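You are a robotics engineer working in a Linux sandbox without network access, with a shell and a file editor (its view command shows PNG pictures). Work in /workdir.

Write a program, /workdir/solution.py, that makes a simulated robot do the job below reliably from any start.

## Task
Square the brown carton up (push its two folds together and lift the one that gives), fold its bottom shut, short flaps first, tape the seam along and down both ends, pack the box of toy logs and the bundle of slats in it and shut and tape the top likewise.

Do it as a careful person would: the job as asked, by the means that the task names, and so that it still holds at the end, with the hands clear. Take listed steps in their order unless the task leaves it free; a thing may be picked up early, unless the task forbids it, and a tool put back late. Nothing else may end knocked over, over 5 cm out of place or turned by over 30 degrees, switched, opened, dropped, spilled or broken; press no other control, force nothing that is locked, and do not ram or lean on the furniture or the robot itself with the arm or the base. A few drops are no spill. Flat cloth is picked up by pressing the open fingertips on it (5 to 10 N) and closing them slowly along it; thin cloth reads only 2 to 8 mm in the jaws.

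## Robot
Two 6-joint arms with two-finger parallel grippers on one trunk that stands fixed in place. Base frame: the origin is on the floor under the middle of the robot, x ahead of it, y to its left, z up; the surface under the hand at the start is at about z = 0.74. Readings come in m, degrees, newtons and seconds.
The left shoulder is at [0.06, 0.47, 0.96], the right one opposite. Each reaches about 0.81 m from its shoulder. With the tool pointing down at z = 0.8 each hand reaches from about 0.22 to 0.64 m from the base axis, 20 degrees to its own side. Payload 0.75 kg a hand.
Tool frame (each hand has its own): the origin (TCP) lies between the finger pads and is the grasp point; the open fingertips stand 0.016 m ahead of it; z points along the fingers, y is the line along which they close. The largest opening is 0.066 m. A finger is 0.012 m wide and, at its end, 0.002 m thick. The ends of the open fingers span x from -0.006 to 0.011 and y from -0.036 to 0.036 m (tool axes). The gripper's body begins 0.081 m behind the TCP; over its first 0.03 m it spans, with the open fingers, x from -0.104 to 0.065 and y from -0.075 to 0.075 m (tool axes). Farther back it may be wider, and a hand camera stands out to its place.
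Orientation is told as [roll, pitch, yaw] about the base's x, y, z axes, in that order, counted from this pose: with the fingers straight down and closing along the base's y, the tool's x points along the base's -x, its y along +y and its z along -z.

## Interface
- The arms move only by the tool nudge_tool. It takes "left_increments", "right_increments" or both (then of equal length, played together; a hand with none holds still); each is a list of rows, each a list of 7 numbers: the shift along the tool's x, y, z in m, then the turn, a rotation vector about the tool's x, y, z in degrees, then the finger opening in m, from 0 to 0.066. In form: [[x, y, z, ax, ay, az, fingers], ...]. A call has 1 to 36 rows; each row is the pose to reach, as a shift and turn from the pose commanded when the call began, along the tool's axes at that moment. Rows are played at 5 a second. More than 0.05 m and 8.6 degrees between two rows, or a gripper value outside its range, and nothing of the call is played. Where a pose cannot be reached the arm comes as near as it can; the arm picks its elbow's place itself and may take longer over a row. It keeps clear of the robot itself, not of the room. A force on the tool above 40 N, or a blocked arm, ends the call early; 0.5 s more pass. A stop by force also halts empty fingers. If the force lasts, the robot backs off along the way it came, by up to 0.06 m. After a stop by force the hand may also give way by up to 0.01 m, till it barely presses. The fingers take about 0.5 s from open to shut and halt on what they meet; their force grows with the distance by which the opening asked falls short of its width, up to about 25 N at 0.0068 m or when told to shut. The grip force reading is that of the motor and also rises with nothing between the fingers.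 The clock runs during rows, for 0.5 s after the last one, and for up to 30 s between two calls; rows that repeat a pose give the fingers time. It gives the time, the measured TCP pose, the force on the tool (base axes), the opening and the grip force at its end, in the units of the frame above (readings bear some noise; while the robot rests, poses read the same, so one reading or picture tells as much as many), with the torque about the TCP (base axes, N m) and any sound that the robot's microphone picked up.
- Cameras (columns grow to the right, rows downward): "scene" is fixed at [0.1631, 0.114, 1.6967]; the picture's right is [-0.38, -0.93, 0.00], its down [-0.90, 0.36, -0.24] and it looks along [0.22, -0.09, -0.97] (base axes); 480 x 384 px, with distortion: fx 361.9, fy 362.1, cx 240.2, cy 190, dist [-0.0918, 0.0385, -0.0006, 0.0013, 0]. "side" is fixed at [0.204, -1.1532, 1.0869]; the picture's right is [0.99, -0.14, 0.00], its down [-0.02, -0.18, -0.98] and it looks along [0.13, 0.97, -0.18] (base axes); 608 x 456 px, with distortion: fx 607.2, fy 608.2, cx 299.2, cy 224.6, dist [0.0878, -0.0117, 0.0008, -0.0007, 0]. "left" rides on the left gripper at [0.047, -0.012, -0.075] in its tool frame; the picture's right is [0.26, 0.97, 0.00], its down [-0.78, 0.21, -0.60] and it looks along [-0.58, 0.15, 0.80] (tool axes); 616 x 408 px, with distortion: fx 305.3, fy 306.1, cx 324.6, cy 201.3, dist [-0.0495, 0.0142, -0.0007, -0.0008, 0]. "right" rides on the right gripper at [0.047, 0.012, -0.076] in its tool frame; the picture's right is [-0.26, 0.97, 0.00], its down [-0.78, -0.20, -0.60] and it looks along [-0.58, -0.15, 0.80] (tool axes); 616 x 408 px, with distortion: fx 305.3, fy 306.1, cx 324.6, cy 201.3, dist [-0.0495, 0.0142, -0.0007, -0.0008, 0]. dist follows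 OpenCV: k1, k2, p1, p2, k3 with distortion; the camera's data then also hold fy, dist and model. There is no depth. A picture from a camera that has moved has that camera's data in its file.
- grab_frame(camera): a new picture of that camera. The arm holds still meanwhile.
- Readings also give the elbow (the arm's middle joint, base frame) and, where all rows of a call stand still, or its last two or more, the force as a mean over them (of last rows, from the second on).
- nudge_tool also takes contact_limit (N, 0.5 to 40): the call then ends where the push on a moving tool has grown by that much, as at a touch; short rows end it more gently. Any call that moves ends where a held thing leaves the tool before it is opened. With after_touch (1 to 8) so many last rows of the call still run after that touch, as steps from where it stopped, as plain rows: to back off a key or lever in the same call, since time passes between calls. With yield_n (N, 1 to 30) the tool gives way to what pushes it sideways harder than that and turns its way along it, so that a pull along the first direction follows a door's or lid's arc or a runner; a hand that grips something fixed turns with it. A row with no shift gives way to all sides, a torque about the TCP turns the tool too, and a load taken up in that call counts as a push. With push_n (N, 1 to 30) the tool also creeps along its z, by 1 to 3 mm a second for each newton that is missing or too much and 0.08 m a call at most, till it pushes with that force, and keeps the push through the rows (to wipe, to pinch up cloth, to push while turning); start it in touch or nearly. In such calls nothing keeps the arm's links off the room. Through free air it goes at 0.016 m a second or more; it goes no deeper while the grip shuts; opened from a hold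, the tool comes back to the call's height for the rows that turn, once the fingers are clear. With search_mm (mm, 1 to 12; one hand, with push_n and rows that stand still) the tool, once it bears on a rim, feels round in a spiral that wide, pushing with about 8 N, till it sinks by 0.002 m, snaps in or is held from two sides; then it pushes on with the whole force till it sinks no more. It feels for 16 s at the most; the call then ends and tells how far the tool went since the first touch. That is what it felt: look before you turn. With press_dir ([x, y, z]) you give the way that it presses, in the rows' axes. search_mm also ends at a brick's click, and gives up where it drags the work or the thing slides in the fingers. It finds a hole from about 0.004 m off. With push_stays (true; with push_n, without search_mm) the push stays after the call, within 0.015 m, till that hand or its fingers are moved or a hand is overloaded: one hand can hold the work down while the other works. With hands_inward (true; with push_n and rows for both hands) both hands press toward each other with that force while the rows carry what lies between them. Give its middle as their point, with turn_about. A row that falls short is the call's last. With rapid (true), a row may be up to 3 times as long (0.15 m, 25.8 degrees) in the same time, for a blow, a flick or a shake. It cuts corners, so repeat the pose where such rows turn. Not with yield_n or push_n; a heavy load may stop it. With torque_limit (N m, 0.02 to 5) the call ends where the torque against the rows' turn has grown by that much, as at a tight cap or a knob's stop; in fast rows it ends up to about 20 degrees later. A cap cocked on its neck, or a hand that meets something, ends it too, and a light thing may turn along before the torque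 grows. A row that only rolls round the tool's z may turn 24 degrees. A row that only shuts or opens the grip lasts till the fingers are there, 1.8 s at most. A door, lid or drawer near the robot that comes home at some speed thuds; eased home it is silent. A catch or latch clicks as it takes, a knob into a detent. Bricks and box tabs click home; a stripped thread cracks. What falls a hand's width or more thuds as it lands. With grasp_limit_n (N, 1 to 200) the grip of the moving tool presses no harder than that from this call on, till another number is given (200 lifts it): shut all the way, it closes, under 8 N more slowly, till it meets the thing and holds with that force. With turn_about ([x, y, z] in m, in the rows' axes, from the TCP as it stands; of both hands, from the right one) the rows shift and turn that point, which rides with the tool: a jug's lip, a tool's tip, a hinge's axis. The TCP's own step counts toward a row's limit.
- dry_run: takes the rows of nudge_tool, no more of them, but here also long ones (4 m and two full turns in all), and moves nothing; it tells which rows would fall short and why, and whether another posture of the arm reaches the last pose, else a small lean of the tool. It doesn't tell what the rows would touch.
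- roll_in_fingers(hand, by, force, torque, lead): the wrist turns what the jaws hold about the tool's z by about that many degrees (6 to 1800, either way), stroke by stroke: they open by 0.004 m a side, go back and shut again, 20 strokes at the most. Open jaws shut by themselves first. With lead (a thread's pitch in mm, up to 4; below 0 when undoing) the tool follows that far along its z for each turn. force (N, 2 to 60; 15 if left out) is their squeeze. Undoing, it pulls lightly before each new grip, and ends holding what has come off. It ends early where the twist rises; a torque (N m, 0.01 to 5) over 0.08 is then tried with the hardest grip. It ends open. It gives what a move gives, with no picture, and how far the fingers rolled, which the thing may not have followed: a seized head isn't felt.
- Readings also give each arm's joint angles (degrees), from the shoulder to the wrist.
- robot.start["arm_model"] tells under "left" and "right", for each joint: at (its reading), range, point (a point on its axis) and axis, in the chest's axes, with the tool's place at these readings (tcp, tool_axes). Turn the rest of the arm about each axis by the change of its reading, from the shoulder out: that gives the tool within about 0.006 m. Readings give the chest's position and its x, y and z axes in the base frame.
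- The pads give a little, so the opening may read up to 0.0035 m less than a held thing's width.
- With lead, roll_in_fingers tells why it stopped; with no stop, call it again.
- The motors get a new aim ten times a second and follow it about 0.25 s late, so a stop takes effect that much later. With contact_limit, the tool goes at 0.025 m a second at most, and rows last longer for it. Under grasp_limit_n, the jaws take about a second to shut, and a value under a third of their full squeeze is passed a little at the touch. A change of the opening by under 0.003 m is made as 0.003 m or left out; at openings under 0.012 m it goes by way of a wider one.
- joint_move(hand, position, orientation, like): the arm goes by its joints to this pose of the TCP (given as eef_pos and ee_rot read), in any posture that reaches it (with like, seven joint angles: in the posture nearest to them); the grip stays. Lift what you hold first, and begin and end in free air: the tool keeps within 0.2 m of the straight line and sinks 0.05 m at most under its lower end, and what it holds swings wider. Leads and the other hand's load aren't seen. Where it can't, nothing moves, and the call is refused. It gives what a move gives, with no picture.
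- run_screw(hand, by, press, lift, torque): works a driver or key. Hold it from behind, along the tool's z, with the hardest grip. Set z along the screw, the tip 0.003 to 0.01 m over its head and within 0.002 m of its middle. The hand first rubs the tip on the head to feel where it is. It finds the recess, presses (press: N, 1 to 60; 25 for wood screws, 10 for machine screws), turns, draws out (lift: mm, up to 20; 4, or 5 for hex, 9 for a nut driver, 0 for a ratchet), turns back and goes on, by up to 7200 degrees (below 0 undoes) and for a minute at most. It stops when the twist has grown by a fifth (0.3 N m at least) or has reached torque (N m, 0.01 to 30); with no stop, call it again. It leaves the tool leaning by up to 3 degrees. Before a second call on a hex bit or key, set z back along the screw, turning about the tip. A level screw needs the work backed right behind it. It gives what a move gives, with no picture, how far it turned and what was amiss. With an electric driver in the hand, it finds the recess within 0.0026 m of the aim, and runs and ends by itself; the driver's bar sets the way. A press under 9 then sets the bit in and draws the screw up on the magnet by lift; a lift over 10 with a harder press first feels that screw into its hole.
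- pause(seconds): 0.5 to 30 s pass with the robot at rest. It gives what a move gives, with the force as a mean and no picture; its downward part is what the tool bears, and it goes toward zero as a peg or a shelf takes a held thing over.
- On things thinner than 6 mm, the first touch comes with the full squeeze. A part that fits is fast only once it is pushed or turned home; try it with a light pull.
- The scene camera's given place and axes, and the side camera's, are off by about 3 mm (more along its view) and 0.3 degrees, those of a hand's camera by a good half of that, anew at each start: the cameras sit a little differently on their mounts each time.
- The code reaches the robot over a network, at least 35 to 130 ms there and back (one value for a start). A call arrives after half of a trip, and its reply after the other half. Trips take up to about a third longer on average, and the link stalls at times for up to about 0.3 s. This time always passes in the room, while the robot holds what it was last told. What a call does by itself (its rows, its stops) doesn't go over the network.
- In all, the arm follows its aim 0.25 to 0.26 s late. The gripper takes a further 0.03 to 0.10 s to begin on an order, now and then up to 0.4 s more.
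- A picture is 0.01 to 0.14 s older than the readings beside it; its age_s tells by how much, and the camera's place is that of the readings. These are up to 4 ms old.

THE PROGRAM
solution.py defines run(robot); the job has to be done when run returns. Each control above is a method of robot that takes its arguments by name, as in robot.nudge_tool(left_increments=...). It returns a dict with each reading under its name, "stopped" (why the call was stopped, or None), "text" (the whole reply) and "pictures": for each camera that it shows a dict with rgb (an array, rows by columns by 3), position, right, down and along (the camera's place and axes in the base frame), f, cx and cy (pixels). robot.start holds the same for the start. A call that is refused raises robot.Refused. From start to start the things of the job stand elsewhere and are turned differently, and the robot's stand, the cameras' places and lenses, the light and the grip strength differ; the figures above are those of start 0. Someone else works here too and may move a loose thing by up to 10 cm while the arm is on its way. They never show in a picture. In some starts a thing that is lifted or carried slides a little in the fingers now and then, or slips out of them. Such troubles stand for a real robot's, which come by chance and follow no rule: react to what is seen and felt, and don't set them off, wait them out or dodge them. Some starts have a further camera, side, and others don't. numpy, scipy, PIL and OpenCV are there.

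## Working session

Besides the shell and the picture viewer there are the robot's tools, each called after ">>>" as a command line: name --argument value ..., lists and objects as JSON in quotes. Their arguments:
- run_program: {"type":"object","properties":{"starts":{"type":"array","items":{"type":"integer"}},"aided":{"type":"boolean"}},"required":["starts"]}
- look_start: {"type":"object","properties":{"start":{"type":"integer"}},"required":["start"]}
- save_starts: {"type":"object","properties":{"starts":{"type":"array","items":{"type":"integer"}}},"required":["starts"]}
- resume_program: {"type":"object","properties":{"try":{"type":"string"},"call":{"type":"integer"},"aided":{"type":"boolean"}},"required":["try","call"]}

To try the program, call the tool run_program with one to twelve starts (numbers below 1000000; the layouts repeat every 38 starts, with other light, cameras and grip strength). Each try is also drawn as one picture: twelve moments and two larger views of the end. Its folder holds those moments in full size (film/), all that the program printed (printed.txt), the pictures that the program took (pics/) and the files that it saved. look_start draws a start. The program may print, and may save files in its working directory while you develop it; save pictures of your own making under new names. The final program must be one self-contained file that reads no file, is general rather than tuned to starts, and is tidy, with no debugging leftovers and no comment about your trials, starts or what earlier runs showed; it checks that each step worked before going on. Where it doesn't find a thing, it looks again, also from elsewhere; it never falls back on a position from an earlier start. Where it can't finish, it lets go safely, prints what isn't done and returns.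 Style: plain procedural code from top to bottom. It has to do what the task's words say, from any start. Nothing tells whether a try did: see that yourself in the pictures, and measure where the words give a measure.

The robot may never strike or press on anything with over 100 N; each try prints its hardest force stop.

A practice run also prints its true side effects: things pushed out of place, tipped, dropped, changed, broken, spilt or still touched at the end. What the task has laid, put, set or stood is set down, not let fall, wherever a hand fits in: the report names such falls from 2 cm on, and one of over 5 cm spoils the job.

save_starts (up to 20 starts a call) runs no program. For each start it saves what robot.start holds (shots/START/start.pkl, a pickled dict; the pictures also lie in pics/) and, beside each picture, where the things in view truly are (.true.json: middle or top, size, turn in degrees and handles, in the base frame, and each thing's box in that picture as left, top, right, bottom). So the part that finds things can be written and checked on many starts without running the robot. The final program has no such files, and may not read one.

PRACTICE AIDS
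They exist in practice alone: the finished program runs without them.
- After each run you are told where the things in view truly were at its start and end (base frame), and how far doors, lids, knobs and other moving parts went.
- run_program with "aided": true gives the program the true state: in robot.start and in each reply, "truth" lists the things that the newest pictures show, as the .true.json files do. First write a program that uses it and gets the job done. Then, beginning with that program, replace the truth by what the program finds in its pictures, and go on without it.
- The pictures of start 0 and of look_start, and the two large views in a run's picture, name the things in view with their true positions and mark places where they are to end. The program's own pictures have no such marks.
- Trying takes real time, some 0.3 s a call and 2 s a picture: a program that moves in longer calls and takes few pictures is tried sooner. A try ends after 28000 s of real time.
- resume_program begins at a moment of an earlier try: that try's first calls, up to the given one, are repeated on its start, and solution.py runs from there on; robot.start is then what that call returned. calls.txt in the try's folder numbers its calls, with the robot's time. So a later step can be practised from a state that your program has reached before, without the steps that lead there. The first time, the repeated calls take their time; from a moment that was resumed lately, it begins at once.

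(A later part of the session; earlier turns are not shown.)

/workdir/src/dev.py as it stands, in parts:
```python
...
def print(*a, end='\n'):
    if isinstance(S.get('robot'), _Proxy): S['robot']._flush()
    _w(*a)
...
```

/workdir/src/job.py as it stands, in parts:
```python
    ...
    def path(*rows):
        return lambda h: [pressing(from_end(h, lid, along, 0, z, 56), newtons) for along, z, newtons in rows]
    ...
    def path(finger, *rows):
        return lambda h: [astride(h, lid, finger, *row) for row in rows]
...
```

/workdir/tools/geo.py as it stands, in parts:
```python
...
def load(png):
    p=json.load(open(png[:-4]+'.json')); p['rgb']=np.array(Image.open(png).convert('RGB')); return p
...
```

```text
truly, at the start (base frame, m): brown carton middle [0.379, -0.078, 0.742], turned -91.0 degrees; box of toy logs middle [0.391, 0.114, 0.761], turned 5.0 degrees; brown carton inside top [0.339, -0.077, 0.813], turned -91.0 degrees; bundle of slats middle [0.544, 0.119, 0.755], turned -123.0 degrees; brown carton left wall middle [0.379, -0.042, 0.748], turned to 2.0 degrees (shut 90.0, open 0.0); brown carton left top flap middle [0.457, -0.044, 0.748], turned to 0.0 degrees (shut 90.0, open 0.0); brown carton left bottom flap middle [0.302, -0.041, 0.748], turned to 0.0 degrees (shut 90.0, open 0.0); brown carton front top flap middle [0.46, -0.079, 0.742], turned to 0.0 degrees (shut 90.0, open 0.0); brown carton front bottom flap middle [0.297, -0.076, 0.742], turned to 0.0 degrees (shut 90.0, open 0.0); brown carton back bottom flap middle [0.295, -0.216, 0.751], turned to 0.0 degrees (shut 90.0, open 0.0); brown carton back wall middle [0.376, -0.217, 0.751], turned to 178.0 degrees (shut 90.0, open 0.0); brown carton right bottom flap middle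 [0.298, -0.251, 0.744], turned to -0.0 degrees (shut 90.0, open 0.0); brown carton right wall middle [0.375, -0.253, 0.744], turned to 2.0 degrees (shut 90.0, open 0.0); brown carton back top flap middle [0.457, -0.219, 0.751], turned to 0.0 degrees (shut 90.0, open 0.0); brown carton right top flap middle [0.453, -0.254, 0.744], turned to -0.0 degrees (shut 90.0, open 0.0); carton leaflet middle [0.713, -0.128, 0.873], turned -90.0 degrees
truly, at the end (base frame, m): brown carton middle [0.404, -0.111, 0.787], turned -43.0 degrees; box of toy logs middle [0.365, -0.172, 0.768], turned 137.0 degrees; brown carton inside top [0.355, -0.163, 0.748], turned -43.0 degrees; bundle of slats middle [0.364, -0.175, 0.804], turned -42.0 degrees; brown carton right top flap middle [0.406, -0.209, 0.829], turned to 89.9 degrees (shut 90.0, open 0.0); red tape gun middle [0.517, -0.443, 0.769], turned 8.0 degrees; brown carton right wall middle [0.431, -0.234, 0.787], turned to 92.6 degrees (shut 90.0, open 0.0); brown carton back top flap middle [0.326, -0.185, 0.833], turned to 90.0 degrees (shut 90.0, open 0.0); brown carton front top flap middle [0.38, -0.137, 0.833], turned to 90.2 degrees (shut 90.0, open 0.0); brown carton back wall middle [0.301, -0.211, 0.787], turned to 87.4 degrees (shut 90.0, open 0.0); brown carton right bottom flap middle [0.406, -0.209, 0.745], turned to 89.7 degrees (shut 90.0, open 0.0)
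truly, parts that move: brown carton left wall turns from 90 (shut) to 0 (open) degrees: 2 at the start, 2 to 135.1 on the way, 92.6 at the end; brown carton left top flap turns from 90 (shut) to 0 (open) degrees: 0 at the start, 0 to 96.7 on the way, 89.9 at the end; brown carton left bottom flap turns from 90 (shut) to 0 (open) degrees: 0 at the start, 0 to 125.6 on the way, 89.7 at the end; brown carton front top flap turns from 90 (shut) to 0 (open) degrees: 0 at the start, -39.1 to 90.3 on the way, 90.2 at the end; brown carton front bottom flap turns from 90 (shut) to 0 (open) degrees: 0 at the start, 0 to 90.4 on the way, 90 at the end; brown carton back bottom flap turns from 90 (shut) to 0 (open) degrees: 0 at the start, 0 to 90.3 on the way, 90 at the end; brown carton back wall turns from 90 (shut) to 0 (open) degrees: 178 at the start, 45 to 178 on the way, 87.4 at the end; brown carton right bottom flap turns from 90 (shut) to 0 (open) degrees: -0 at the start, -0 to 120.5 on the way, 89.7 at the end
The carton is packed, shut and taped.

start 105: the program ran to its end; ended at 768 s after 408 calls; force stops 0; side effects: none; picture: runs/122_start105/film.png
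truly, at the start (base frame, m): brown carton middle [0.397, 0.015, 0.742], turned -63.0 degrees; box of toy logs middle [0.479, 0.252, 0.761], turned -80.0 degrees; brown carton inside top [0.361, -0.003, 0.813], turned -63.0 degrees; bundle of slats middle [0.576, 0.104, 0.755], turned -83.0 degrees; brown carton left top flap middle [0.45, 0.081, 0.748], turned to 0.0 degrees (shut 90.0, open 0.0); brown carton left wall middle [0.381, 0.046, 0.748], turned to 2.0 degrees (shut 90.0, open 0.0); brown carton back bottom flap middle [0.387, -0.147, 0.751], turned to 0.0 degrees (shut 90.0, open 0.0); brown carton right bottom flap middle [0.406, -0.176, 0.744], turned to -0.0 degrees (shut 90.0, open 0.0); brown carton front bottom flap middle [0.324, -0.022, 0.742], turned to 0.0 degrees (shut 90.0, open 0.0); brown carton front top flap middle [0.469, 0.051, 0.742], turned to 0.0 degrees (shut 90.0, open 0.0); brown carton back wall middle [0.46, -0.11, 0.751], turned to 178.0 degrees (shut 90.0, open 0.0); brown carton left bottom flap middle [0.312, 0.011, 0.748], turned to 0.0 degrees (shut 90.0, open 0.0); brown carton right wall middle [0.475, -0.142, 0.744], turned to 2.0 degrees (shut 90.0, open 0.0); brown carton back top flap middle [0.532, -0.074, 0.751], turned to 0.0 degrees (shut 90.0, open 0.0); brown carton right top flap middle [0.544, -0.107, 0.744], turned to -0.0 degrees (shut 90.0, open 0.0); red tape gun middle [0.45, -0.348, 0.769], turned -2.0 degrees
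truly, at the end (base frame, m): brown carton middle [0.413, -0.1, 0.787], turned -46.0 degrees; box of toy logs middle [0.378, -0.169, 0.768], turned -47.0 degrees; brown carton inside top [0.362, -0.15, 0.748], turned -46.0 degrees; bundle of slats middle [0.371, -0.162, 0.803], turned -46.0 degrees; brown carton right top flap middle [0.411, -0.201, 0.829], turned to 89.9 degrees (shut 90.0, open 0.0); red tape gun middle [0.439, -0.352, 0.769], turned -3.0 degrees; brown carton right wall middle [0.435, -0.227, 0.787], turned to 90.6 degrees (shut 90.0, open 0.0); brown carton back top flap middle [0.334, -0.174, 0.833], turned to 90.0 degrees (shut 90.0, open 0.0); brown carton front top flap middle [0.388, -0.125, 0.833], turned to 90.2 degrees (shut 90.0, open 0.0); brown carton back wall middle [0.309, -0.199, 0.787], turned to 89.4 degrees (shut 90.0, open 0.0); brown carton right bottom flap middle [0.411, -0.201, 0.745], turned to 89.7 degrees (shut 90.0, open 0.0)
truly, parts that move: brown carton left top flap turns from 90 (shut) to 0 (open) degrees: 0 at the start, 0 to 99.6 on the way, 89.9 at the end; brown carton left wall turns from 90 (shut) to 0 (open) degrees: 2 at the start, 2 to 135 on the way, 90.6 at the end; brown carton back bottom flap turns from 90 (shut) to 0 (open) degrees: 0 at the start, 0 to 90.3 on the way, 90 at the end; brown carton right bottom flap turns from 90 (shut) to 0 (open) degrees: -0 at the start, -0 to 114.5 on the way, 89.7 at the end; brown carton front bottom flap turns from 90 (shut) to 0 (open) degrees: 0 at the start, 0 to 90.4 on the way, 90 at the end; brown carton front top flap turns from 90 (shut) to 0 (open) degrees: 0 at the start, -35.4 to 90.3 on the way, 90.2 at the end; brown carton back wall turns from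 90 (shut) to 0 (open) degrees: 178 at the start, 45 to 178 on the way, 89.4 at the end; brown carton left bottom flap turns from 90 (shut) to 0 (open) degrees: 0 at the start, 0 to 124.6 on the way, 89.7 at the end
The carton is packed, shut and taped.

start 106: the program ran to its end; ended at 749 s after 417 calls; force stops 0; side effects: none; picture: runs/122_start106/film.png
truly, at the start (base frame, m): brown carton middle [0.47, -0.003, 0.742], turned -104.0 degrees; box of toy logs middle [0.34, 0.246, 0.761], turned -84.0 degrees; brown carton inside top [0.432, 0.007, 0.813], turned -104.0 degrees; bundle of slats middle [0.508, 0.219, 0.755], turned 123.0 degrees; brown carton back bottom flap middle [0.357, -0.119, 0.751], turned to 0.0 degrees (shut 90.0, open 0.0); brown carton right bottom flap middle [0.352, -0.154, 0.744], turned to -0.0 degrees (shut 90.0, open 0.0); brown carton left bottom flap middle [0.404, 0.05, 0.748], turned to 0.0 degrees (shut 90.0, open 0.0); brown carton front bottom flap middle [0.391, 0.017, 0.742], turned to 0.0 degrees (shut 90.0, open 0.0); brown carton back wall middle [0.436, -0.139, 0.751], turned to 178.0 degrees (shut 90.0, open 0.0); brown carton left wall middle [0.479, 0.031, 0.748], turned to 2.0 degrees (shut 90.0, open 0.0); brown carton back top flap middle [0.515, -0.159, 0.751], turned to 0.0 degrees (shut 90.0, open 0.0); brown carton left top flap middle [0.554, 0.012, 0.748], turned to 0.0 degrees (shut 90.0, open 0.0); brown carton front top flap middle [0.549, -0.023, 0.742], turned to 0.0 degrees (shut 90.0, open 0.0); red tape gun middle [0.432, -0.353, 0.769], turned 2.0 degrees
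truly, at the end (base frame, m): brown carton middle [0.409, -0.101, 0.787], turned -44.0 degrees; box of toy logs middle [0.37, -0.165, 0.768], turned -45.0 degrees; brown carton inside top [0.36, -0.153, 0.748], turned -44.0 degrees; bundle of slats middle [0.37, -0.168, 0.804], turned 137.0 degrees; brown carton right top flap middle [0.41, -0.2, 0.829], turned to 89.9 degrees (shut 90.0, open 0.0); red tape gun middle [0.423, -0.353, 0.769], turned 3.0 degrees; brown carton right wall middle [0.435, -0.225, 0.787], turned to 92.0 degrees (shut 90.0, open 0.0); brown carton back top flap middle [0.331, -0.176, 0.833], turned to 90.0 degrees (shut 90.0, open 0.0); brown carton front top flap middle [0.385, -0.127, 0.833], turned to 90.2 degrees (shut 90.0, open 0.0); brown carton back wall middle [0.306, -0.202, 0.787], turned to 88.0 degrees (shut 90.0, open 0.0); brown carton right bottom flap middle [0.41, -0.2, 0.745], turned to 89.7 degrees (shut 90.0, open 0.0)
truly, parts that move: brown carton back bottom flap turns from 90 (shut) to 0 (open) degrees: 0 at the start, 0 to 90.3 on the way, 90 at the end; brown carton right bottom flap turns from 90 (shut) to 0 (open) degrees: -0 at the start, -0 to 118.4 on the way, 89.7 at the end; brown carton left bottom flap turns from 90 (shut) to 0 (open) degrees: 0 at the start, 0 to 125.7 on the way, 89.7 at the end; brown carton front bottom flap turns from 90 (shut) to 0 (open) degrees: 0 at the start, 0 to 90.4 on the way, 90 at the end; brown carton back wall turns from 90 (shut) to 0 (open) degrees: 178 at the start, 45 to 178 on the way, 88 at the end; brown carton left wall turns from 90 (shut) to 0 (open) degrees: 2 at the start, 2 to 135.1 on the way, 92 at the end; brown carton back top flap turns from 90 (shut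) to 0 (open) degrees: 0 at the start, -40.3 to 90.4 on the way, 90 at the end; brown carton left top flap turns from 90 (shut) to 0 (open) degrees: 0 at the start, 0 to 96.8 on the way, 89.9 at the end
The carton is packed, shut and taped.

start 108: the program ran to its end; ended at 772 s after 402 calls; force stops 0; side effects: none; picture: runs/122_start108/film.png
truly, at the start (base frame, m): box of toy logs middle [0.397, 0.136, 0.761], turned 109.0 degrees; brown carton inside top [0.447, -0.077, 0.813], turned -92.0 degrees; bundle of slats middle [0.575, 0.123, 0.755], turned -20.0 degrees; brown carton left bottom flap middle [0.41, -0.041, 0.748], turned to 0.0 degrees (shut 90.0, open 0.0); brown carton front bottom flap middle [0.405, -0.076, 0.742], turned to 0.0 degrees (shut 90.0, open 0.0); brown carton left wall middle [0.487, -0.043, 0.748], turned to 2.0 degrees (shut 90.0, open 0.0); brown carton back bottom flap middle [0.4, -0.216, 0.751], turned to 0.0 degrees (shut 90.0, open 0.0); brown carton right bottom flap middle [0.403, -0.251, 0.744], turned to -0.0 degrees (shut 90.0, open 0.0); brown carton left top flap middle [0.565, -0.046, 0.748], turned to 0.0 degrees (shut 90.0, open 0.0); brown carton back wall middle [0.482, -0.218, 0.751], turned to 178.0 degrees (shut 90.0, open 0.0); brown carton right wall middle [0.481, -0.254, 0.744], turned to 2.0 degrees (shut 90.0, open 0.0); brown carton front top flap middle [0.568, -0.081, 0.742], turned to 0.0 degrees (shut 90.0, open 0.0)
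truly, at the end (base frame, m): brown carton middle [0.451, -0.111, 0.787], turned -49.0 degrees; box of toy logs middle [0.407, -0.171, 0.768], turned 132.0 degrees; brown carton inside top [0.398, -0.158, 0.748], turned -49.0 degrees; bundle of slats middle [0.407, -0.169, 0.804], turned -49.0 degrees; brown carton right top flap middle [0.444, -0.21, 0.829], turned to 89.9 degrees (shut 90.0, open 0.0); brown carton back top flap middle [0.368, -0.18, 0.833], turned to 89.9 degrees (shut 90.0, open 0.0); brown carton right wall middle [0.467, -0.237, 0.787], turned to 91.3 degrees (shut 90.0, open 0.0); red tape gun middle [0.561, -0.416, 0.769], turned -4.0 degrees; brown carton front top flap middle [0.425, -0.134, 0.833], turned to 90.2 degrees (shut 90.0, open 0.0); brown carton back wall middle [0.342, -0.203, 0.787], turned to 88.7 degrees (shut 90.0, open 0.0); brown carton left top flap middle [0.349, -0.104, 0.829], turned to 89.9 degrees (shut 90.0, open 0.0); brown carton right bottom flap middle [0.444, -0.21, 0.745], turned to 89.7 degrees (shut 90.0, open 0.0)
truly, parts that move: brown carton left bottom flap turns from 90 (shut) to 0 (open) degrees: 0 at the start, 0 to 125.7 on the way, 89.7 at the end; brown carton front bottom flap turns from 90 (shut) to 0 (open) degrees: 0 at the start, 0 to 90.4 on the way, 90 at the end; brown carton left wall turns from 90 (shut) to 0 (open) degrees: 2 at the start, 2 to 135 on the way, 91.3 at the end; brown carton back bottom flap turns from 90 (shut) to 0 (open) degrees: 0 at the start, 0 to 90.3 on the way, 90 at the end; brown carton right bottom flap turns from 90 (shut) to 0 (open) degrees: -0 at the start, -0 to 118.7 on the way, 89.7 at the end; brown carton left top flap turns from 90 (shut) to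 0 (open) degrees: 0 at the start, 0 to 96.8 on the way, 89.9 at the end; brown carton back wall turns from 90 (shut) to 0 (open) degrees: 178 at the start, 45 to 178 on the way, 88.7 at the end; brown carton right wall turns from 90 (shut) to 0 (open) degrees: 2 at the start, 2 to 135 on the way, 91.3 at the end
The carton is packed, shut and taped.

start 109: the program ran to its end; ended at 813 s after 417 calls; force stops 0; side effects: none; picture: runs/122_start109/film.png
truly, at the start (base frame, m): box of toy logs middle [0.444, 0.103, 0.761], turned 157.0 degrees; brown carton inside top [0.385, -0.08, 0.813], turned -111.0 degrees; bundle of slats middle [0.643, 0.16, 0.755], turned 32.0 degrees; packing scale tare button middle [0.285, 0.741, 0.899], slid to -0.0 (shut 0.0, open 0.002); packing scale middle [0.23, 0.827, 0.889], turned 0.0 degrees; brown carton back wall middle [0.371, -0.225, 0.751], turned to 178.0 degrees (shut 90.0, open 0.0); brown carton back top flap middle [0.447, -0.254, 0.751], turned to 0.0 degrees (shut 90.0, open 0.0); brown carton back bottom flap middle [0.296, -0.195, 0.751], turned to 0.0 degrees (shut 90.0, open 0.0); brown carton right bottom flap middle [0.286, -0.23, 0.744], turned to -0.0 degrees (shut 90.0, open 0.0); brown carton front top flap middle [0.498, -0.124, 0.742], turned to 0.0 degrees (shut 90.0, open 0.0); brown carton left wall middle [0.434, -0.061, 0.748], turned to 2.0 degrees (shut 90.0, open 0.0); brown carton front bottom flap middle [0.346, -0.065, 0.742], turned to 0.0 degrees (shut 90.0, open 0.0); brown carton left top flap middle [0.507, -0.089, 0.748], turned to 0.0 degrees (shut 90.0, open 0.0); brown carton left bottom flap middle [0.362, -0.034, 0.748], turned to 0.0 degrees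 (shut 90.0, open 0.0); red tape gun middle [0.443, -0.438, 0.769], turned -6.0 degrees; carton leaflet middle [0.739, -0.13, 0.873], turned -91.0 degrees
truly, at the end (base frame, m): brown carton middle [0.411, -0.106, 0.787], turned -45.0 degrees; box of toy logs middle [0.372, -0.169, 0.768], turned 135.0 degrees; brown carton inside top [0.361, -0.157, 0.748], turned -45.0 degrees; bundle of slats middle [0.372, -0.168, 0.804], turned -45.0 degrees; brown carton right top flap middle [0.411, -0.205, 0.829], turned to 89.9 degrees (shut 90.0, open 0.0); red tape gun middle [0.437, -0.432, 0.769], turned -6.0 degrees; brown carton right wall middle [0.435, -0.231, 0.787], turned to 91.5 degrees (shut 90.0, open 0.0); brown carton back top flap middle [0.332, -0.18, 0.833], turned to 89.9 degrees (shut 90.0, open 0.0); brown carton front top flap middle [0.386, -0.131, 0.833], turned to 90.2 degrees (shut 90.0, open 0.0); brown carton back wall middle [0.307, -0.205, 0.787], turned to 88.5 degrees (shut 90.0, open 0.0); brown carton right bottom flap middle [0.411, -0.205, 0.745], turned to 89.7 degrees (shut 90.0, open 0.0)
truly, parts that move: packing scale tare button slides from 0 (shut) to 2 (open) mm: -0 at the start, -0 to -0 on the way, -0 at the end; brown carton back wall turns from 90 (shut) to 0 (open) degrees: 178 at the start, 45 to 178 on the way, 88.5 at the end; brown carton back top flap turns from 90 (shut) to 0 (open) degrees: 0 at the start, -39.6 to 90.4 on the way, 89.9 at the end; brown carton back bottom flap turns from 90 (shut) to 0 (open) degrees: 0 at the start, 0 to 90.3 on the way, 90 at the end; brown carton right bottom flap turns from 90 (shut) to 0 (open) degrees: -0 at the start, -0 to 115.4 on the way, 89.7 at the end; brown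 carton front top flap turns from 90 (shut) to 0 (open) degrees: 0 at the start, -37.8 to 90.3 on the way, 90.2 at the end; brown carton left wall turns from 90 (shut) to 0 (open) degrees: 2 at the start, 2 to 135 on the way, 91.5 at the end; brown carton front bottom flap turns from 90 (shut) to 0 (open) degrees: 0 at the start, 0 to 90.4 on the way, 90 at the end
The carton is packed, shut and taped.

start 110: the program ran to its end; ended at 751 s after 421 calls; force stops 0; side effects: none; picture: runs/122_start110/film.png
truly, at the start (base frame, m): brown carton middle [0.448, -0.068, 0.742], turned -91.0 degrees; box of toy logs middle [0.335, 0.148, 0.761], turned 7.0 degrees; brown carton inside top [0.409, -0.067, 0.813], turned -91.0 degrees; bundle of slats middle [0.499, 0.132, 0.755], turned 35.0 degrees; brown carton back bottom flap middle [0.364, -0.206, 0.751], turned to 0.0 degrees (shut 90.0, open 0.0); brown carton right bottom flap middle [0.368, -0.241, 0.744], turned to -0.0 degrees (shut 90.0, open 0.0); brown carton front bottom flap middle [0.367, -0.066, 0.742], turned to 0.0 degrees (shut 90.0, open 0.0); brown carton back wall middle [0.446, -0.208, 0.751], turned to 178.0 degrees (shut 90.0, open 0.0); brown carton left bottom flap middle [0.372, -0.031, 0.748], turned to 0.0 degrees (shut 90.0, open 0.0); brown carton right wall middle [0.445, -0.243, 0.744], turned to 2.0 degrees (shut 90.0, open 0.0); brown carton left wall middle [0.449, -0.033, 0.748], turned to 2.0 degrees (shut 90.0, open 0.0); brown carton back top flap middle [0.527, -0.209, 0.751], turned to 0.0 degrees (shut 90.0, open 0.0); brown carton right top flap middle [0.522, -0.244, 0.744], turned to -0.0 degrees (shut 90.0, open 0.0); brown carton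 front top flap middle [0.53, -0.07, 0.742], turned to 0.0 degrees (shut 90.0, open 0.0); brown carton left top flap middle [0.526, -0.034, 0.748], turned to 0.0 degrees (shut 90.0, open 0.0); red tape gun middle [0.453, -0.457, 0.769], turned -3.0 degrees
truly, at the end (base frame, m): brown carton middle [0.397, -0.104, 0.787], turned -41.0 degrees; box of toy logs middle [0.358, -0.166, 0.768], turned -40.0 degrees; brown carton inside top [0.35, -0.158, 0.748], turned -41.0 degrees; bundle of slats middle [0.357, -0.163, 0.804], turned -41.0 degrees; brown carton right top flap middle [0.402, -0.201, 0.829], turned to 89.9 degrees (shut 90.0, open 0.0); red tape gun middle [0.443, -0.46, 0.769], turned -8.0 degrees; brown carton right wall middle [0.428, -0.226, 0.787], turned to 92.4 degrees (shut 90.0, open 0.0); brown carton back top flap middle [0.322, -0.181, 0.833], turned to 89.9 degrees (shut 90.0, open 0.0); brown carton front top flap middle [0.374, -0.131, 0.833], turned to 90.2 degrees (shut 90.0, open 0.0); brown carton back wall middle [0.298, -0.208, 0.787], turned to 87.6 degrees (shut 90.0, open 0.0); brown carton right bottom flap middle [0.402, -0.201, 0.745], turned to 89.7 degrees (shut 90.0, open 0.0)
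truly, parts that move: brown carton back bottom flap turns from 90 (shut) to 0 (open) degrees: 0 at the start, 0 to 90.3 on the way, 90 at the end; brown carton right bottom flap turns from 90 (shut) to 0 (open) degrees: -0 at the start, -0 to 121.3 on the way, 89.7 at the end; brown carton front bottom flap turns from 90 (shut) to 0 (open) degrees: 0 at the start, 0 to 90.4 on the way, 90 at the end; brown carton back wall turns from 90 (shut) to 0 (open) degrees: 178 at the start, 45 to 178 on the way, 87.6 at the end; brown carton left bottom flap turns from 90 (shut) to 0 (open) degrees: 0 at the start, 0 to 125.9 on the way, 89.7 at the end; brown carton right wall turns from 90 (shut) to 0 (open) degrees: 2 at the start, 2 to 135.1 on the way, 92.4 at the end; brown carton left wall turns from 90 (shut) to 0 (open) degrees: 2 at the start, 2 to 135.1 on the way, 92.4 at the end; brown carton back top flap turns from 90 (shut) to 0 (open) degrees: 0 at the start, -41.1 to 90.4 on the way, 89.9 at the end
The carton is packed, shut and taped.

start 111: the program ran to its end; ended at 1012 s after 577 calls; force stops 0; side effects: none; picture: runs/122_start111/film.png
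truly, at the start (base frame, m): box of toy logs middle [0.415, 0.152, 0.761], turned -59.0 degrees; brown carton inside top [0.377, -0.086, 0.813], turned -85.0 degrees; bundle of slats middle [0.637, 0.129, 0.755], turned 51.0 degrees; packing scale tare button middle [0.285, 0.741, 0.899], slid to -0.0 (shut 0.0, open 0.002); packing scale middle [0.23, 0.827, 0.889], turned 0.0 degrees; brown carton back bottom flap middle [0.348, -0.229, 0.751], turned to 0.0 degrees (shut 90.0, open 0.0); brown carton front bottom flap middle [0.335, -0.09, 0.742], turned to 0.0 degrees (shut 90.0, open 0.0); brown carton left bottom flap middle [0.336, -0.055, 0.748], turned to 0.0 degrees (shut 90.0, open 0.0); brown carton right bottom flap middle [0.354, -0.264, 0.744], turned to -0.0 degrees (shut 90.0, open 0.0); brown carton back wall middle [0.429, -0.222, 0.751], turned to 178.0 degrees (shut 90.0, open 0.0); brown carton left wall middle [0.413, -0.048, 0.748], turned to 2.0 degrees (shut 90.0, open 0.0); brown carton right wall middle [0.432, -0.257, 0.744], turned to 2.0 degrees (shut 90.0, open 0.0); brown carton back top flap middle [0.51, -0.215, 0.751], turned to 0.0 degrees (shut 90.0, open 0.0); brown carton front top flap middle [0.497, -0.076, 0.742], turned to 0.0 degrees (shut 90.0, open 0.0); brown carton left top flap middle [0.491, -0.041, 0.748], turned to 0.0 degrees (shut 90.0, open 0.0); brown carton right top flap middle [0.509, -0.25, 0.744], turned to -0.0 degrees (shut 90.0, open 0.0)
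truly, at the end (base frame, m): brown carton middle [0.413, -0.099, 0.787], turned -47.0 degrees; box of toy logs middle [0.374, -0.164, 0.768], turned -48.0 degrees; brown carton inside top [0.36, -0.148, 0.748], turned -47.0 degrees; bundle of slats middle [0.371, -0.164, 0.804], turned -48.0 degrees; brown carton right top flap middle [0.409, -0.2, 0.829], turned to 89.9 degrees (shut 90.0, open 0.0); red tape gun middle [0.463, -0.447, 0.769], turned -8.0 degrees; brown carton right wall middle [0.433, -0.226, 0.787], turned to 89.7 degrees (shut 90.0, open 0.0); brown carton back top flap middle [0.334, -0.173, 0.833], turned to 90.0 degrees (shut 90.0, open 0.0); brown carton front top flap middle [0.387, -0.123, 0.833], turned to 90.3 degrees (shut 90.0, open 0.0); brown carton back wall middle [0.308, -0.197, 0.787], turned to 90.3 degrees (shut 90.0, open 0.0)
truly, parts that move: packing scale tare button slides from 0 (shut) to 2 (open) mm: -0 at the start, -0 to -0 on the way, -0 at the end; brown carton back bottom flap turns from 90 (shut) to 0 (open) degrees: 0 at the start, 0 to 90.3 on the way, 90 at the end; brown carton front bottom flap turns from 90 (shut) to 0 (open) degrees: 0 at the start, 0 to 90.4 on the way, 90 at the end; brown carton left bottom flap turns from 90 (shut) to 0 (open) degrees: 0 at the start, 0 to 125.1 on the way, 89.7 at the end; brown carton right bottom flap turns from 90 (shut) to 0 (open) degrees: -0 at the start, -0 to 114.2 on the way, 89.7 at the end; brown carton back wall turns from 90 (shut) to 0 (open) degrees: 178 at the start, 45 to 178 on the way, 90.3 at the end; brown carton left wall turns from 90 (shut) to 0 (open) degrees: 2 at the start, 2 to 135 on the way, 89.7 at the end; brown carton right wall turns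 from 90 (shut) to 0 (open) degrees: 2 at the start, 2 to 135 on the way, 89.7 at the end
Trouble: the tape gun has slid in the fingers
Trouble: the tape gun has slid in the fingers
The carton is packed, shut and taped.

start 113: the program ran to its end; ended at 810 s after 419 calls; force stops 0; side effects: none; picture: runs/122_start113/film.png
truly, at the start (base frame, m): brown carton middle [0.372, -0.069, 0.742], turned -91.0 degrees; box of toy logs middle [0.383, 0.118, 0.761], turned 106.0 degrees; brown carton inside top [0.332, -0.069, 0.813], turned -91.0 degrees; bundle of slats middle [0.518, 0.118, 0.755], turned 33.0 degrees; brown carton back bottom flap middle [0.289, -0.208, 0.751], turned to 0.0 degrees (shut 90.0, open 0.0); brown carton back wall middle [0.37, -0.209, 0.751], turned to 178.0 degrees (shut 90.0, open 0.0); brown carton right bottom flap middle [0.293, -0.244, 0.744], turned to -0.0 degrees (shut 90.0, open 0.0); brown carton right wall middle [0.37, -0.245, 0.744], turned to 2.0 degrees (shut 90.0, open 0.0); brown carton front bottom flap middle [0.291, -0.069, 0.742], turned to 0.0 degrees (shut 90.0, open 0.0); brown carton left bottom flap middle [0.295, -0.033, 0.748], turned to 0.0 degrees (shut 90.0, open 0.0); brown carton left wall middle [0.372, -0.034, 0.748], turned to 2.0 degrees (shut 90.0, open 0.0); brown carton back top flap middle [0.452, -0.21, 0.751], turned to 0.0 degrees (shut 90.0, open 0.0); brown carton right top flap middle [0.447, -0.245, 0.744], turned to -0.0 degrees (shut 90.0, open 0.0); brown carton front top flap middle [0.453, -0.07, 0.742], turned to 0.0 degrees (shut 90.0, open 0.0); brown carton left top flap middle [0.45, -0.035, 0.748], turned to 0.0 degrees (shut 90.0, open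 0.0); red tape gun middle [0.456, -0.415, 0.769], turned 0.0 degrees
truly, at the end (base frame, m): brown carton middle [0.398, -0.1, 0.787], turned -42.0 degrees; box of toy logs middle [0.357, -0.161, 0.768], turned 138.0 degrees; brown carton inside top [0.351, -0.154, 0.748], turned -42.0 degrees; bundle of slats middle [0.358, -0.161, 0.804], turned -41.0 degrees; brown carton right top flap middle [0.403, -0.198, 0.829], turned to 89.9 degrees (shut 90.0, open 0.0); red tape gun middle [0.455, -0.418, 0.769], turned -5.0 degrees; brown carton right wall middle [0.429, -0.223, 0.787], turned to 92.2 degrees (shut 90.0, open 0.0); brown carton back top flap middle [0.323, -0.177, 0.833], turned to 89.9 degrees (shut 90.0, open 0.0); brown carton front top flap middle [0.375, -0.127, 0.833], turned to 90.2 degrees (shut 90.0, open 0.0); brown carton back wall middle [0.299, -0.204, 0.787], turned to 87.8 degrees (shut 90.0, open 0.0)
truly, parts that move: brown carton back bottom flap turns from 90 (shut) to 0 (open) degrees: 0 at the start, 0 to 90.3 on the way, 90 at the end; brown carton back wall turns from 90 (shut) to 0 (open) degrees: 178 at the start, 45 to 178 on the way, 87.8 at the end; brown carton right bottom flap turns from 90 (shut) to 0 (open) degrees: -0 at the start, -0 to 122 on the way, 89.7 at the end; brown carton right wall turns from 90 (shut) to 0 (open) degrees: 2 at the start, 2 to 135.1 on the way, 92.2 at the end; brown carton front bottom flap turns from 90 (shut) to 0 (open) degrees: 0 at the start, 0 to 90.4 on the way, 90 at the end; brown carton left bottom flap turns from 90 (shut) to 0 (open) degrees: 0 at the start, 0 to 125.8 on the way, 89.7 at the end; brown carton left wall turns from 90 (shut) to 0 (open) degrees: 2 at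 the start, 2 to 135.1 on the way, 92.2 at the end; brown carton back top flap turns from 90 (shut) to 0 (open) degrees: 0 at the start, -40 to 90.4 on the way, 89.9 at the end
The carton is packed, shut and taped.

start 114: the program ran to its end; ended at 778 s after 413 calls; force stops 0; side effects: none; picture: runs/122_start114/film.png
truly, at the start (base frame, m): box of toy logs middle [0.342, 0.185, 0.761], turned 74.0 degrees; brown carton inside top [0.338, -0.028, 0.813], turned -85.0 degrees; bundle of slats middle [0.563, 0.203, 0.755], turned 174.0 degrees; packing scale tare button middle [0.235, 0.791, 0.899], slid to -0.0 (shut 0.0, open 0.002); packing scale middle [0.18, 0.877, 0.889], turned 0.0 degrees; brown carton back bottom flap middle [0.307, -0.171, 0.751], turned to 0.0 degrees (shut 90.0, open 0.0); brown carton back wall middle [0.388, -0.165, 0.751], turned to 178.0 degrees (shut 90.0, open 0.0); brown carton front bottom flap middle [0.296, -0.032, 0.742], turned to 0.0 degrees (shut 90.0, open 0.0); brown carton right bottom flap middle [0.314, -0.206, 0.744], turned to -0.0 degrees (shut 90.0, open 0.0); brown carton right wall middle [0.391, -0.2, 0.744], turned to 2.0 degrees (shut 90.0, open 0.0); brown carton left bottom flap middle [0.297, 0.004, 0.748], turned to 0.0 degrees (shut 90.0, open 0.0); brown carton left wall middle [0.374, 0.01, 0.748], turned to 2.0 degrees (shut 90.0, open 0.0); brown carton back top flap middle [0.469, -0.158, 0.751], turned to 0.0 degrees (shut 90.0, open 0.0); brown carton front top flap middle [0.458, -0.019, 0.742], turned to 0.0 degrees (shut 90.0, open 0.0); brown carton right top flap middle [0.468, -0.194, 0.744], turned to -0.0 degrees (shut 90.0, open 0.0); brown carton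 left top flap middle [0.451, 0.016, 0.748], turned to 0.0 degrees (shut 90.0, open 0.0)
truly, at the end (base frame, m): brown carton middle [0.408, -0.099, 0.787], turned -43.0 degrees; box of toy logs middle [0.37, -0.163, 0.768], turned 136.0 degrees; brown carton inside top [0.359, -0.151, 0.748], turned -43.0 degrees; bundle of slats middle [0.367, -0.16, 0.804], turned 137.0 degrees; brown carton right top flap middle [0.41, -0.197, 0.829], turned to 89.8 degrees (shut 90.0, open 0.0); red tape gun middle [0.474, -0.41, 0.769], turned -5.0 degrees; brown carton right wall middle [0.434, -0.222, 0.787], turned to 92.2 degrees (shut 90.0, open 0.0); brown carton back top flap middle [0.33, -0.174, 0.833], turned to 89.9 degrees (shut 90.0, open 0.0); brown carton front top flap middle [0.383, -0.125, 0.833], turned to 90.2 degrees (shut 90.0, open 0.0); brown carton back wall middle [0.305, -0.2, 0.787], turned to 87.8 degrees (shut 90.0, open 0.0)
truly, parts that move: packing scale tare button slides from 0 (shut) to 2 (open) mm: -0 at the start, -0 to -0 on the way, -0 at the end; brown carton back bottom flap turns from 90 (shut) to 0 (open) degrees: 0 at the start, 0 to 90.3 on the way, 90 at the end; brown carton back wall turns from 90 (shut) to 0 (open) degrees: 178 at the start, 45 to 178 on the way, 87.8 at the end; brown carton front bottom flap turns from 90 (shut) to 0 (open) degrees: 0 at the start, 0 to 90.4 on the way, 90 at the end; brown carton right bottom flap turns from 90 (shut) to 0 (open) degrees: -0 at the start, -0 to 120.2 on the way, 89.7 at the end; brown carton right wall turns from 90 (shut) to 0 (open) degrees: 2 at the start, 2 to 135.1 on the way, 92.2 at the end; brown carton left bottom flap turns from 90 (shut) to 0 (open) degrees: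 0 at the start, 0 to 120.8 on the way, 89.7 at the end; brown carton left wall turns from 90 (shut) to 0 (open) degrees: 2 at the start, 2 to 135.1 on the way, 92.2 at the end
The carton is packed, shut and taped.
```

```bash
cd /workdir && cmp solution.py solution_121.py && echo same && python3 tools/ends.py 122 0 6 /tmp/e1.png && python3 tools/ends.py 122 6 6 /tmp/e2.png && python3 - <<'E'
import glob,cv2,numpy as np,os
ims=[]
for d in sorted(glob.glob('runs/12[12]_start*'),key=lambda d:int(d.split('start')[1])):
    im=cv2.imread(d+'/film.png')[400:600,995:1245]
    cv2.putText(im:=im.copy(),d.split('start')[1],(3,190),0,0.6,(0,255,0),2); ims.append(im)
cv2.imwrite('/tmp/e4.png',np.vstack([np.hstack(ims[i:i+6]) for i in range(0,24,6)]))
E
grep -n "#" solution.py | cut -c1-170; grep -n -i "start \|trial\|earlier run\|debug" solution.py | head
```

```text
same
13:# ---- The arms ----
34:# For each joint: its play from friction, and how it gives under the arm's weight, the tape gun's weight and a push.
40:# All that has been read, seen and commanded so far.
369:# ---- The cameras ----
371:# The leaflet's print serves as the calibration target; its plane is fitted, beginning from a rough guess.
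379:# The expected size of each arm's joint offsets and camera error, of the scene camera's error and of the leaflet's shift and tilt.
525:# ---- Finding things ----
533:# How high the upper creases are, in mm, with the carton standing on its open top flaps and on its shut bottom.
600:# A thing is a list of convex parts (material, corners), given in its own axes.
608:# The boxes (middle, turn, size) that the hands stay clear of.
803:# ---- The job ----
806:# The gun's axes: from the middle of its handle, x towards its head, y towards the roll, z up as it lies on the table.
814:# Holds on the carton's ends, as (spin, dip and skew of the right hand, roll of the left[, its place across and up]).
819:# Where both arms can work on the carton, for a table that begins near the robot and for one farther off.
961:        # Only a push level with the creases opens them; each new attempt pushes at a slightly different height.
269:    for start in [] if q is None else (q, wrap(q * [1, 1, 1, 1, -1, 1] + [0, 0, 0, 180, 0, 180])):
274:                cost = np.abs(start - S["goal"][h]).max() - 8 * min(room[:, 3:].min(), 25) + 60 * (start[4] < 0)
677:        return 20 * np.sum((x * steps / spread) ** 2) - match(views, build(*(start + x * steps)))
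679:    for start in sorted(np.array(starts, float), key=lambda start: cost(0, start))[:3]:
684:        results.append((cost(x, start), start + x * steps))
851:    """Takes both hands to the start of their paths and makes sure that the carton is still where it was."""
953:    start = 2 if tube.wall < 12 else tube.wall
956:    if start >= 12 and (clearance(hand_points(paths["left"]), "leaflet", "deck") < 0 or not reaches("right", paths["right"], 2)):
960:    if start < 12:
980:        fold((start, 0, 0, 13), (start,), (start, 12 if start < 20 else 4))
```

View /tmp/e1.png

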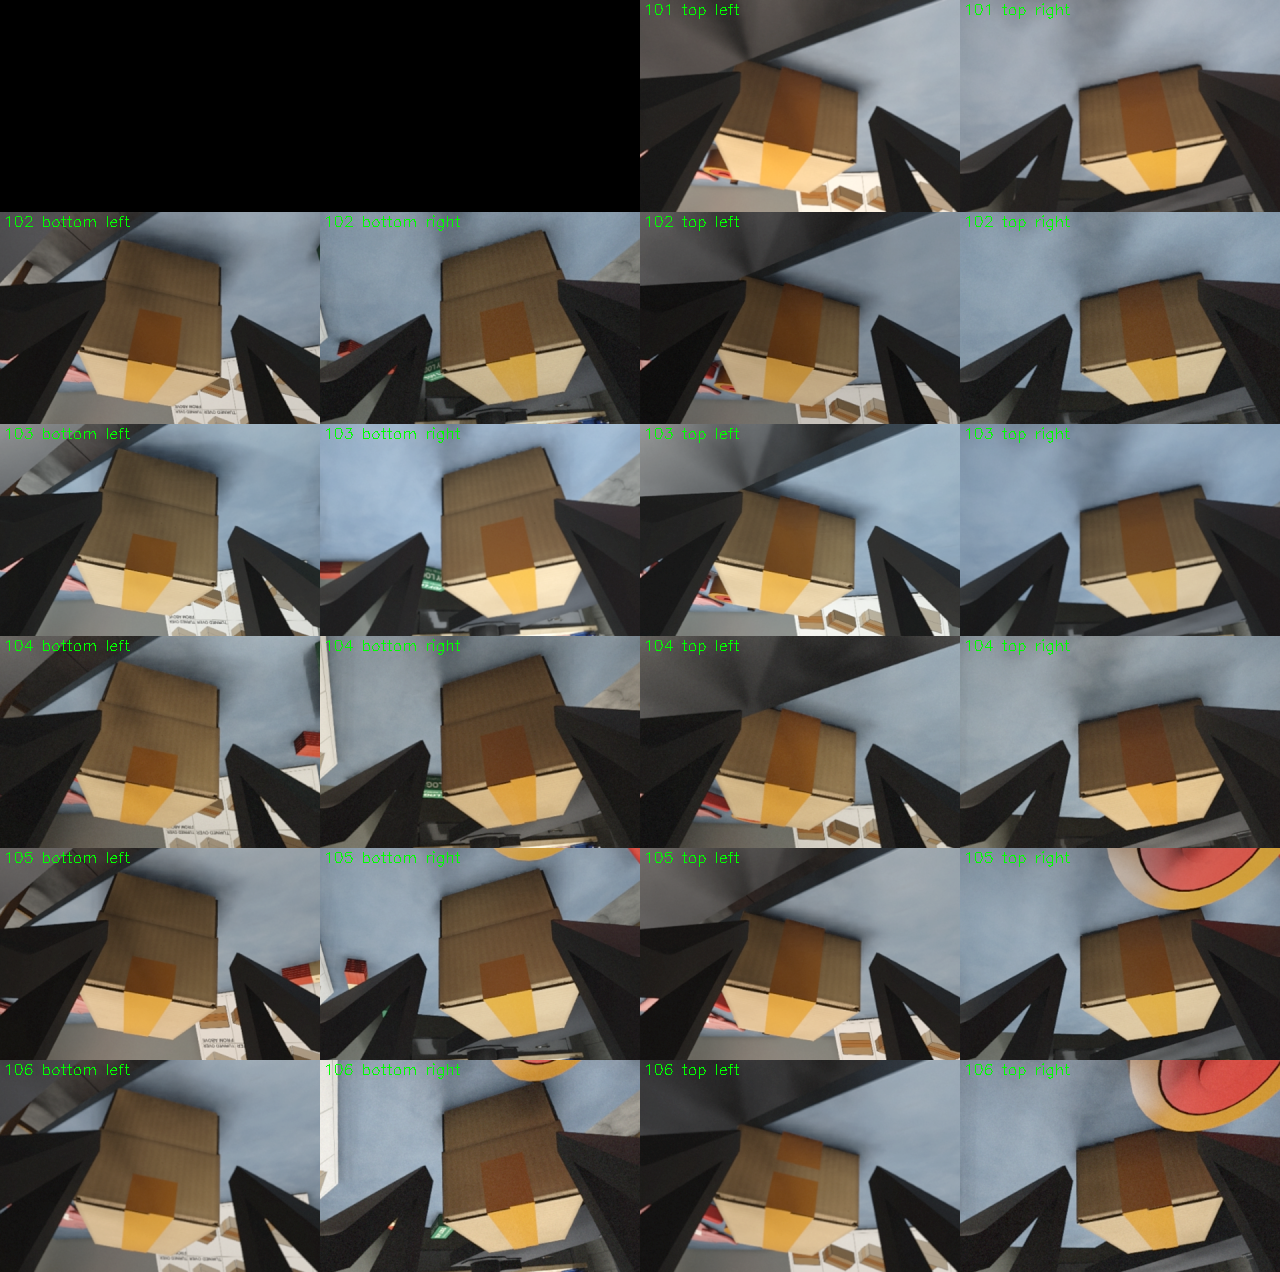

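View /tmp/e2.png

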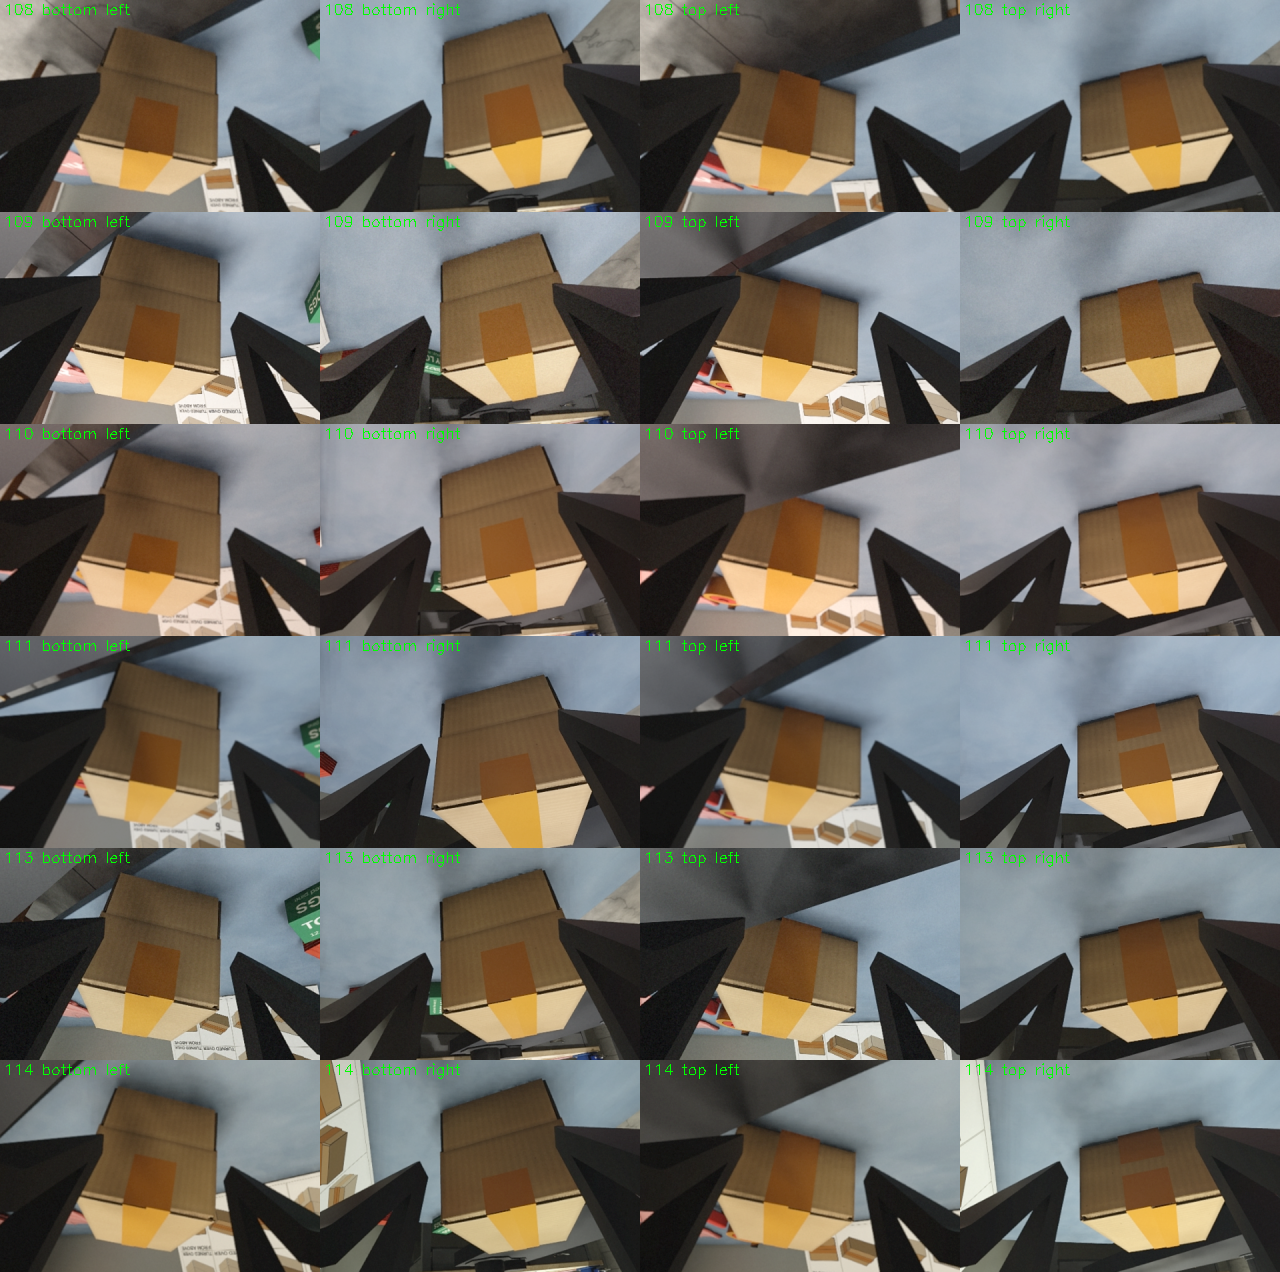

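View /tmp/e4.png

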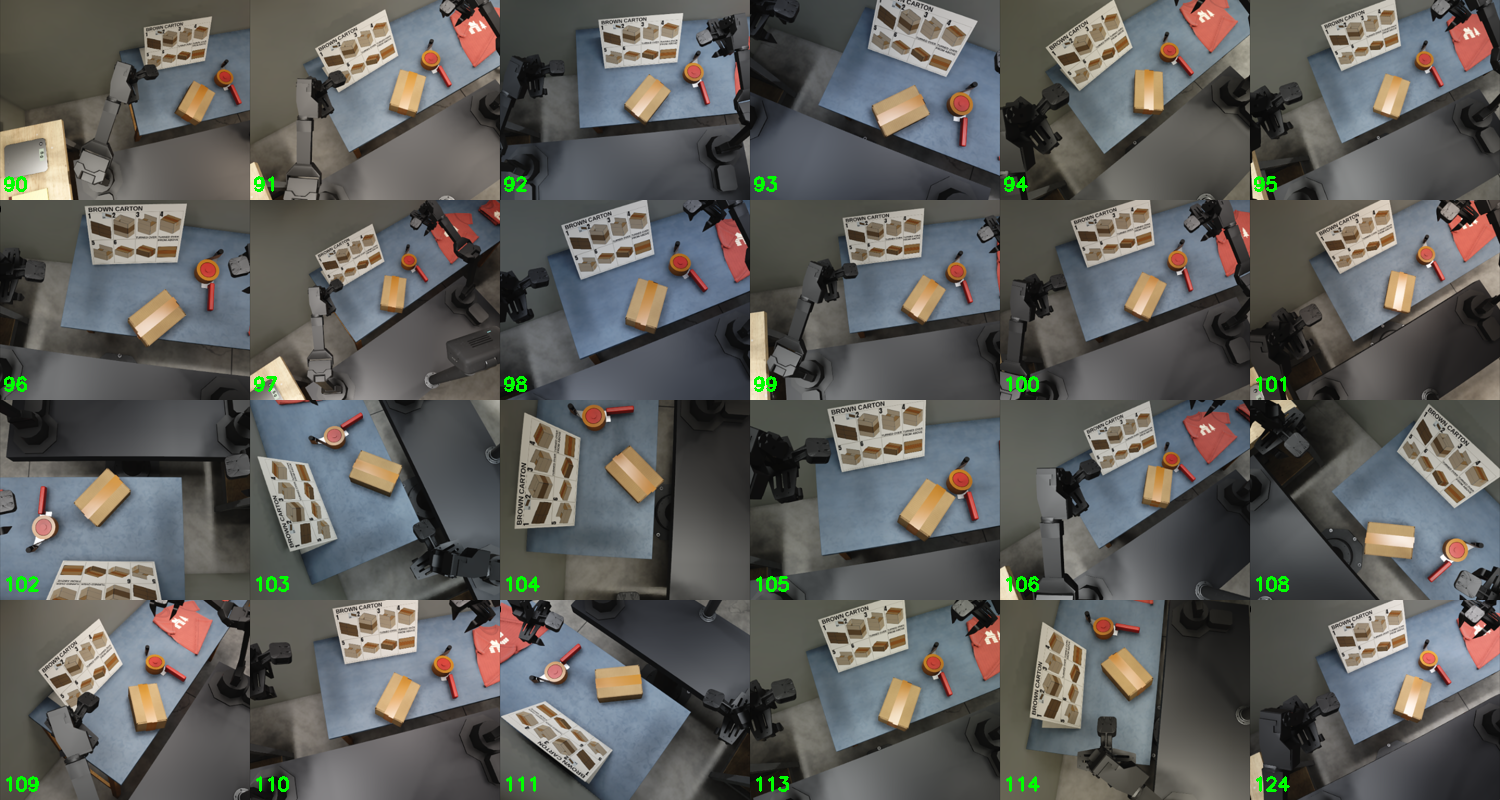

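```bash
cd /workdir && python3 - <<'E'
import glob,json,os,cv2,numpy as np
P=[]
for f in sorted(glob.glob('runs/122_start101/pics/*.json'),key=lambda f:int(os.path.basename(f).split('_')[0])):
    j=json.load(open(f)); n,c=os.path.basename(f)[:-5].split('_'); P.append((int(n),c,np.round(j['position'],2),f[:-5]+'.png'))
sel=[p for p in P if p[1] in('left','right') and p[2][2]<1.1 and 170<p[0]<290]
ims=[]
for p in sel[:10]:
    im=cv2.resize(cv2.imread(p[3]),(300,200),interpolation=cv2.INTER_AREA); cv2.putText(im,f"101: {p[0]} {p[1]}",(3,14),0,0.5,(0,255,0)); ims.append(im)
while len(ims)%5: ims.append(np.zeros((200,300,3),np.uint8))
for s in (95,96):
    fs=sorted(glob.glob(f'runs/121_start{s}/pics/*_scene.png'),key=lambda f:int(os.path.basename(f).split('_')[0]))
    print(s,[int(os.path.basename(f).split('_')[0]) for f in fs])
cv2.imwrite('/tmp/e3.png',np.vstack([np.hstack(ims[i:i+5]) for i in range(0,len(ims),5)]))
for s in (95,96):
    fs=sorted(glob.glob(f'runs/121_start{s}/pics/*_scene.png'),key=lambda f:int(os.path.basename(f).split('_')[0]))
    fs=[f for f in fs if int(os.path.basename(f).split('_')[0])>130]
    ims=[]
    for f in fs[:48]:
        im=cv2.resize(cv2.imread(f),(190,152),interpolation=cv2.INTER_AREA); cv2.putText(im,f"{s}: {os.path.basename(f)[:3]}",(3,14),0,0.5,(0,255,0)); ims.append(im)
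    while len(ims)%8: ims.append(np.zeros((152,190,3),np.uint8))
    cv2.imwrite(f'/tmp/s{s}.png',np.vstack([np.hstack(ims[i:i+8]) for i in range(0,len(ims),8)]))
E
grep -n -i "stop\|left the" runs/121_start95/calls.txt runs/121_start96/calls.txt | cut -c1-200 | head; head -3 runs/121_start95/calls.txt
```

```text
95 [0, 3, 29, 35, 45, 51, 77, 84, 99, 103, 112, 117, 138, 143, 158, 208, 219, 224, 228, 241, 247, 269, 276, 290, 294, 298, 302, 306, 311, 320, 326, 335, 341, 351, 360, 370, 378, 383, 401, 406, 418, 460, 474, 487]
96 [0, 4, 31, 37, 63, 70, 84, 93, 98, 119, 128, 147, 203, 214, 218, 231, 237, 259, 266, 280, 285, 294, 300, 309, 315, 324, 333, 343, 351, 356, 374, 382, 397, 446, 462, 470, 475, 481, 489, 505, 555, 570, 583]
1 2.4 s nudge_tool
2 4.5 s nudge_tool
3 4.6 s grab_frame
```

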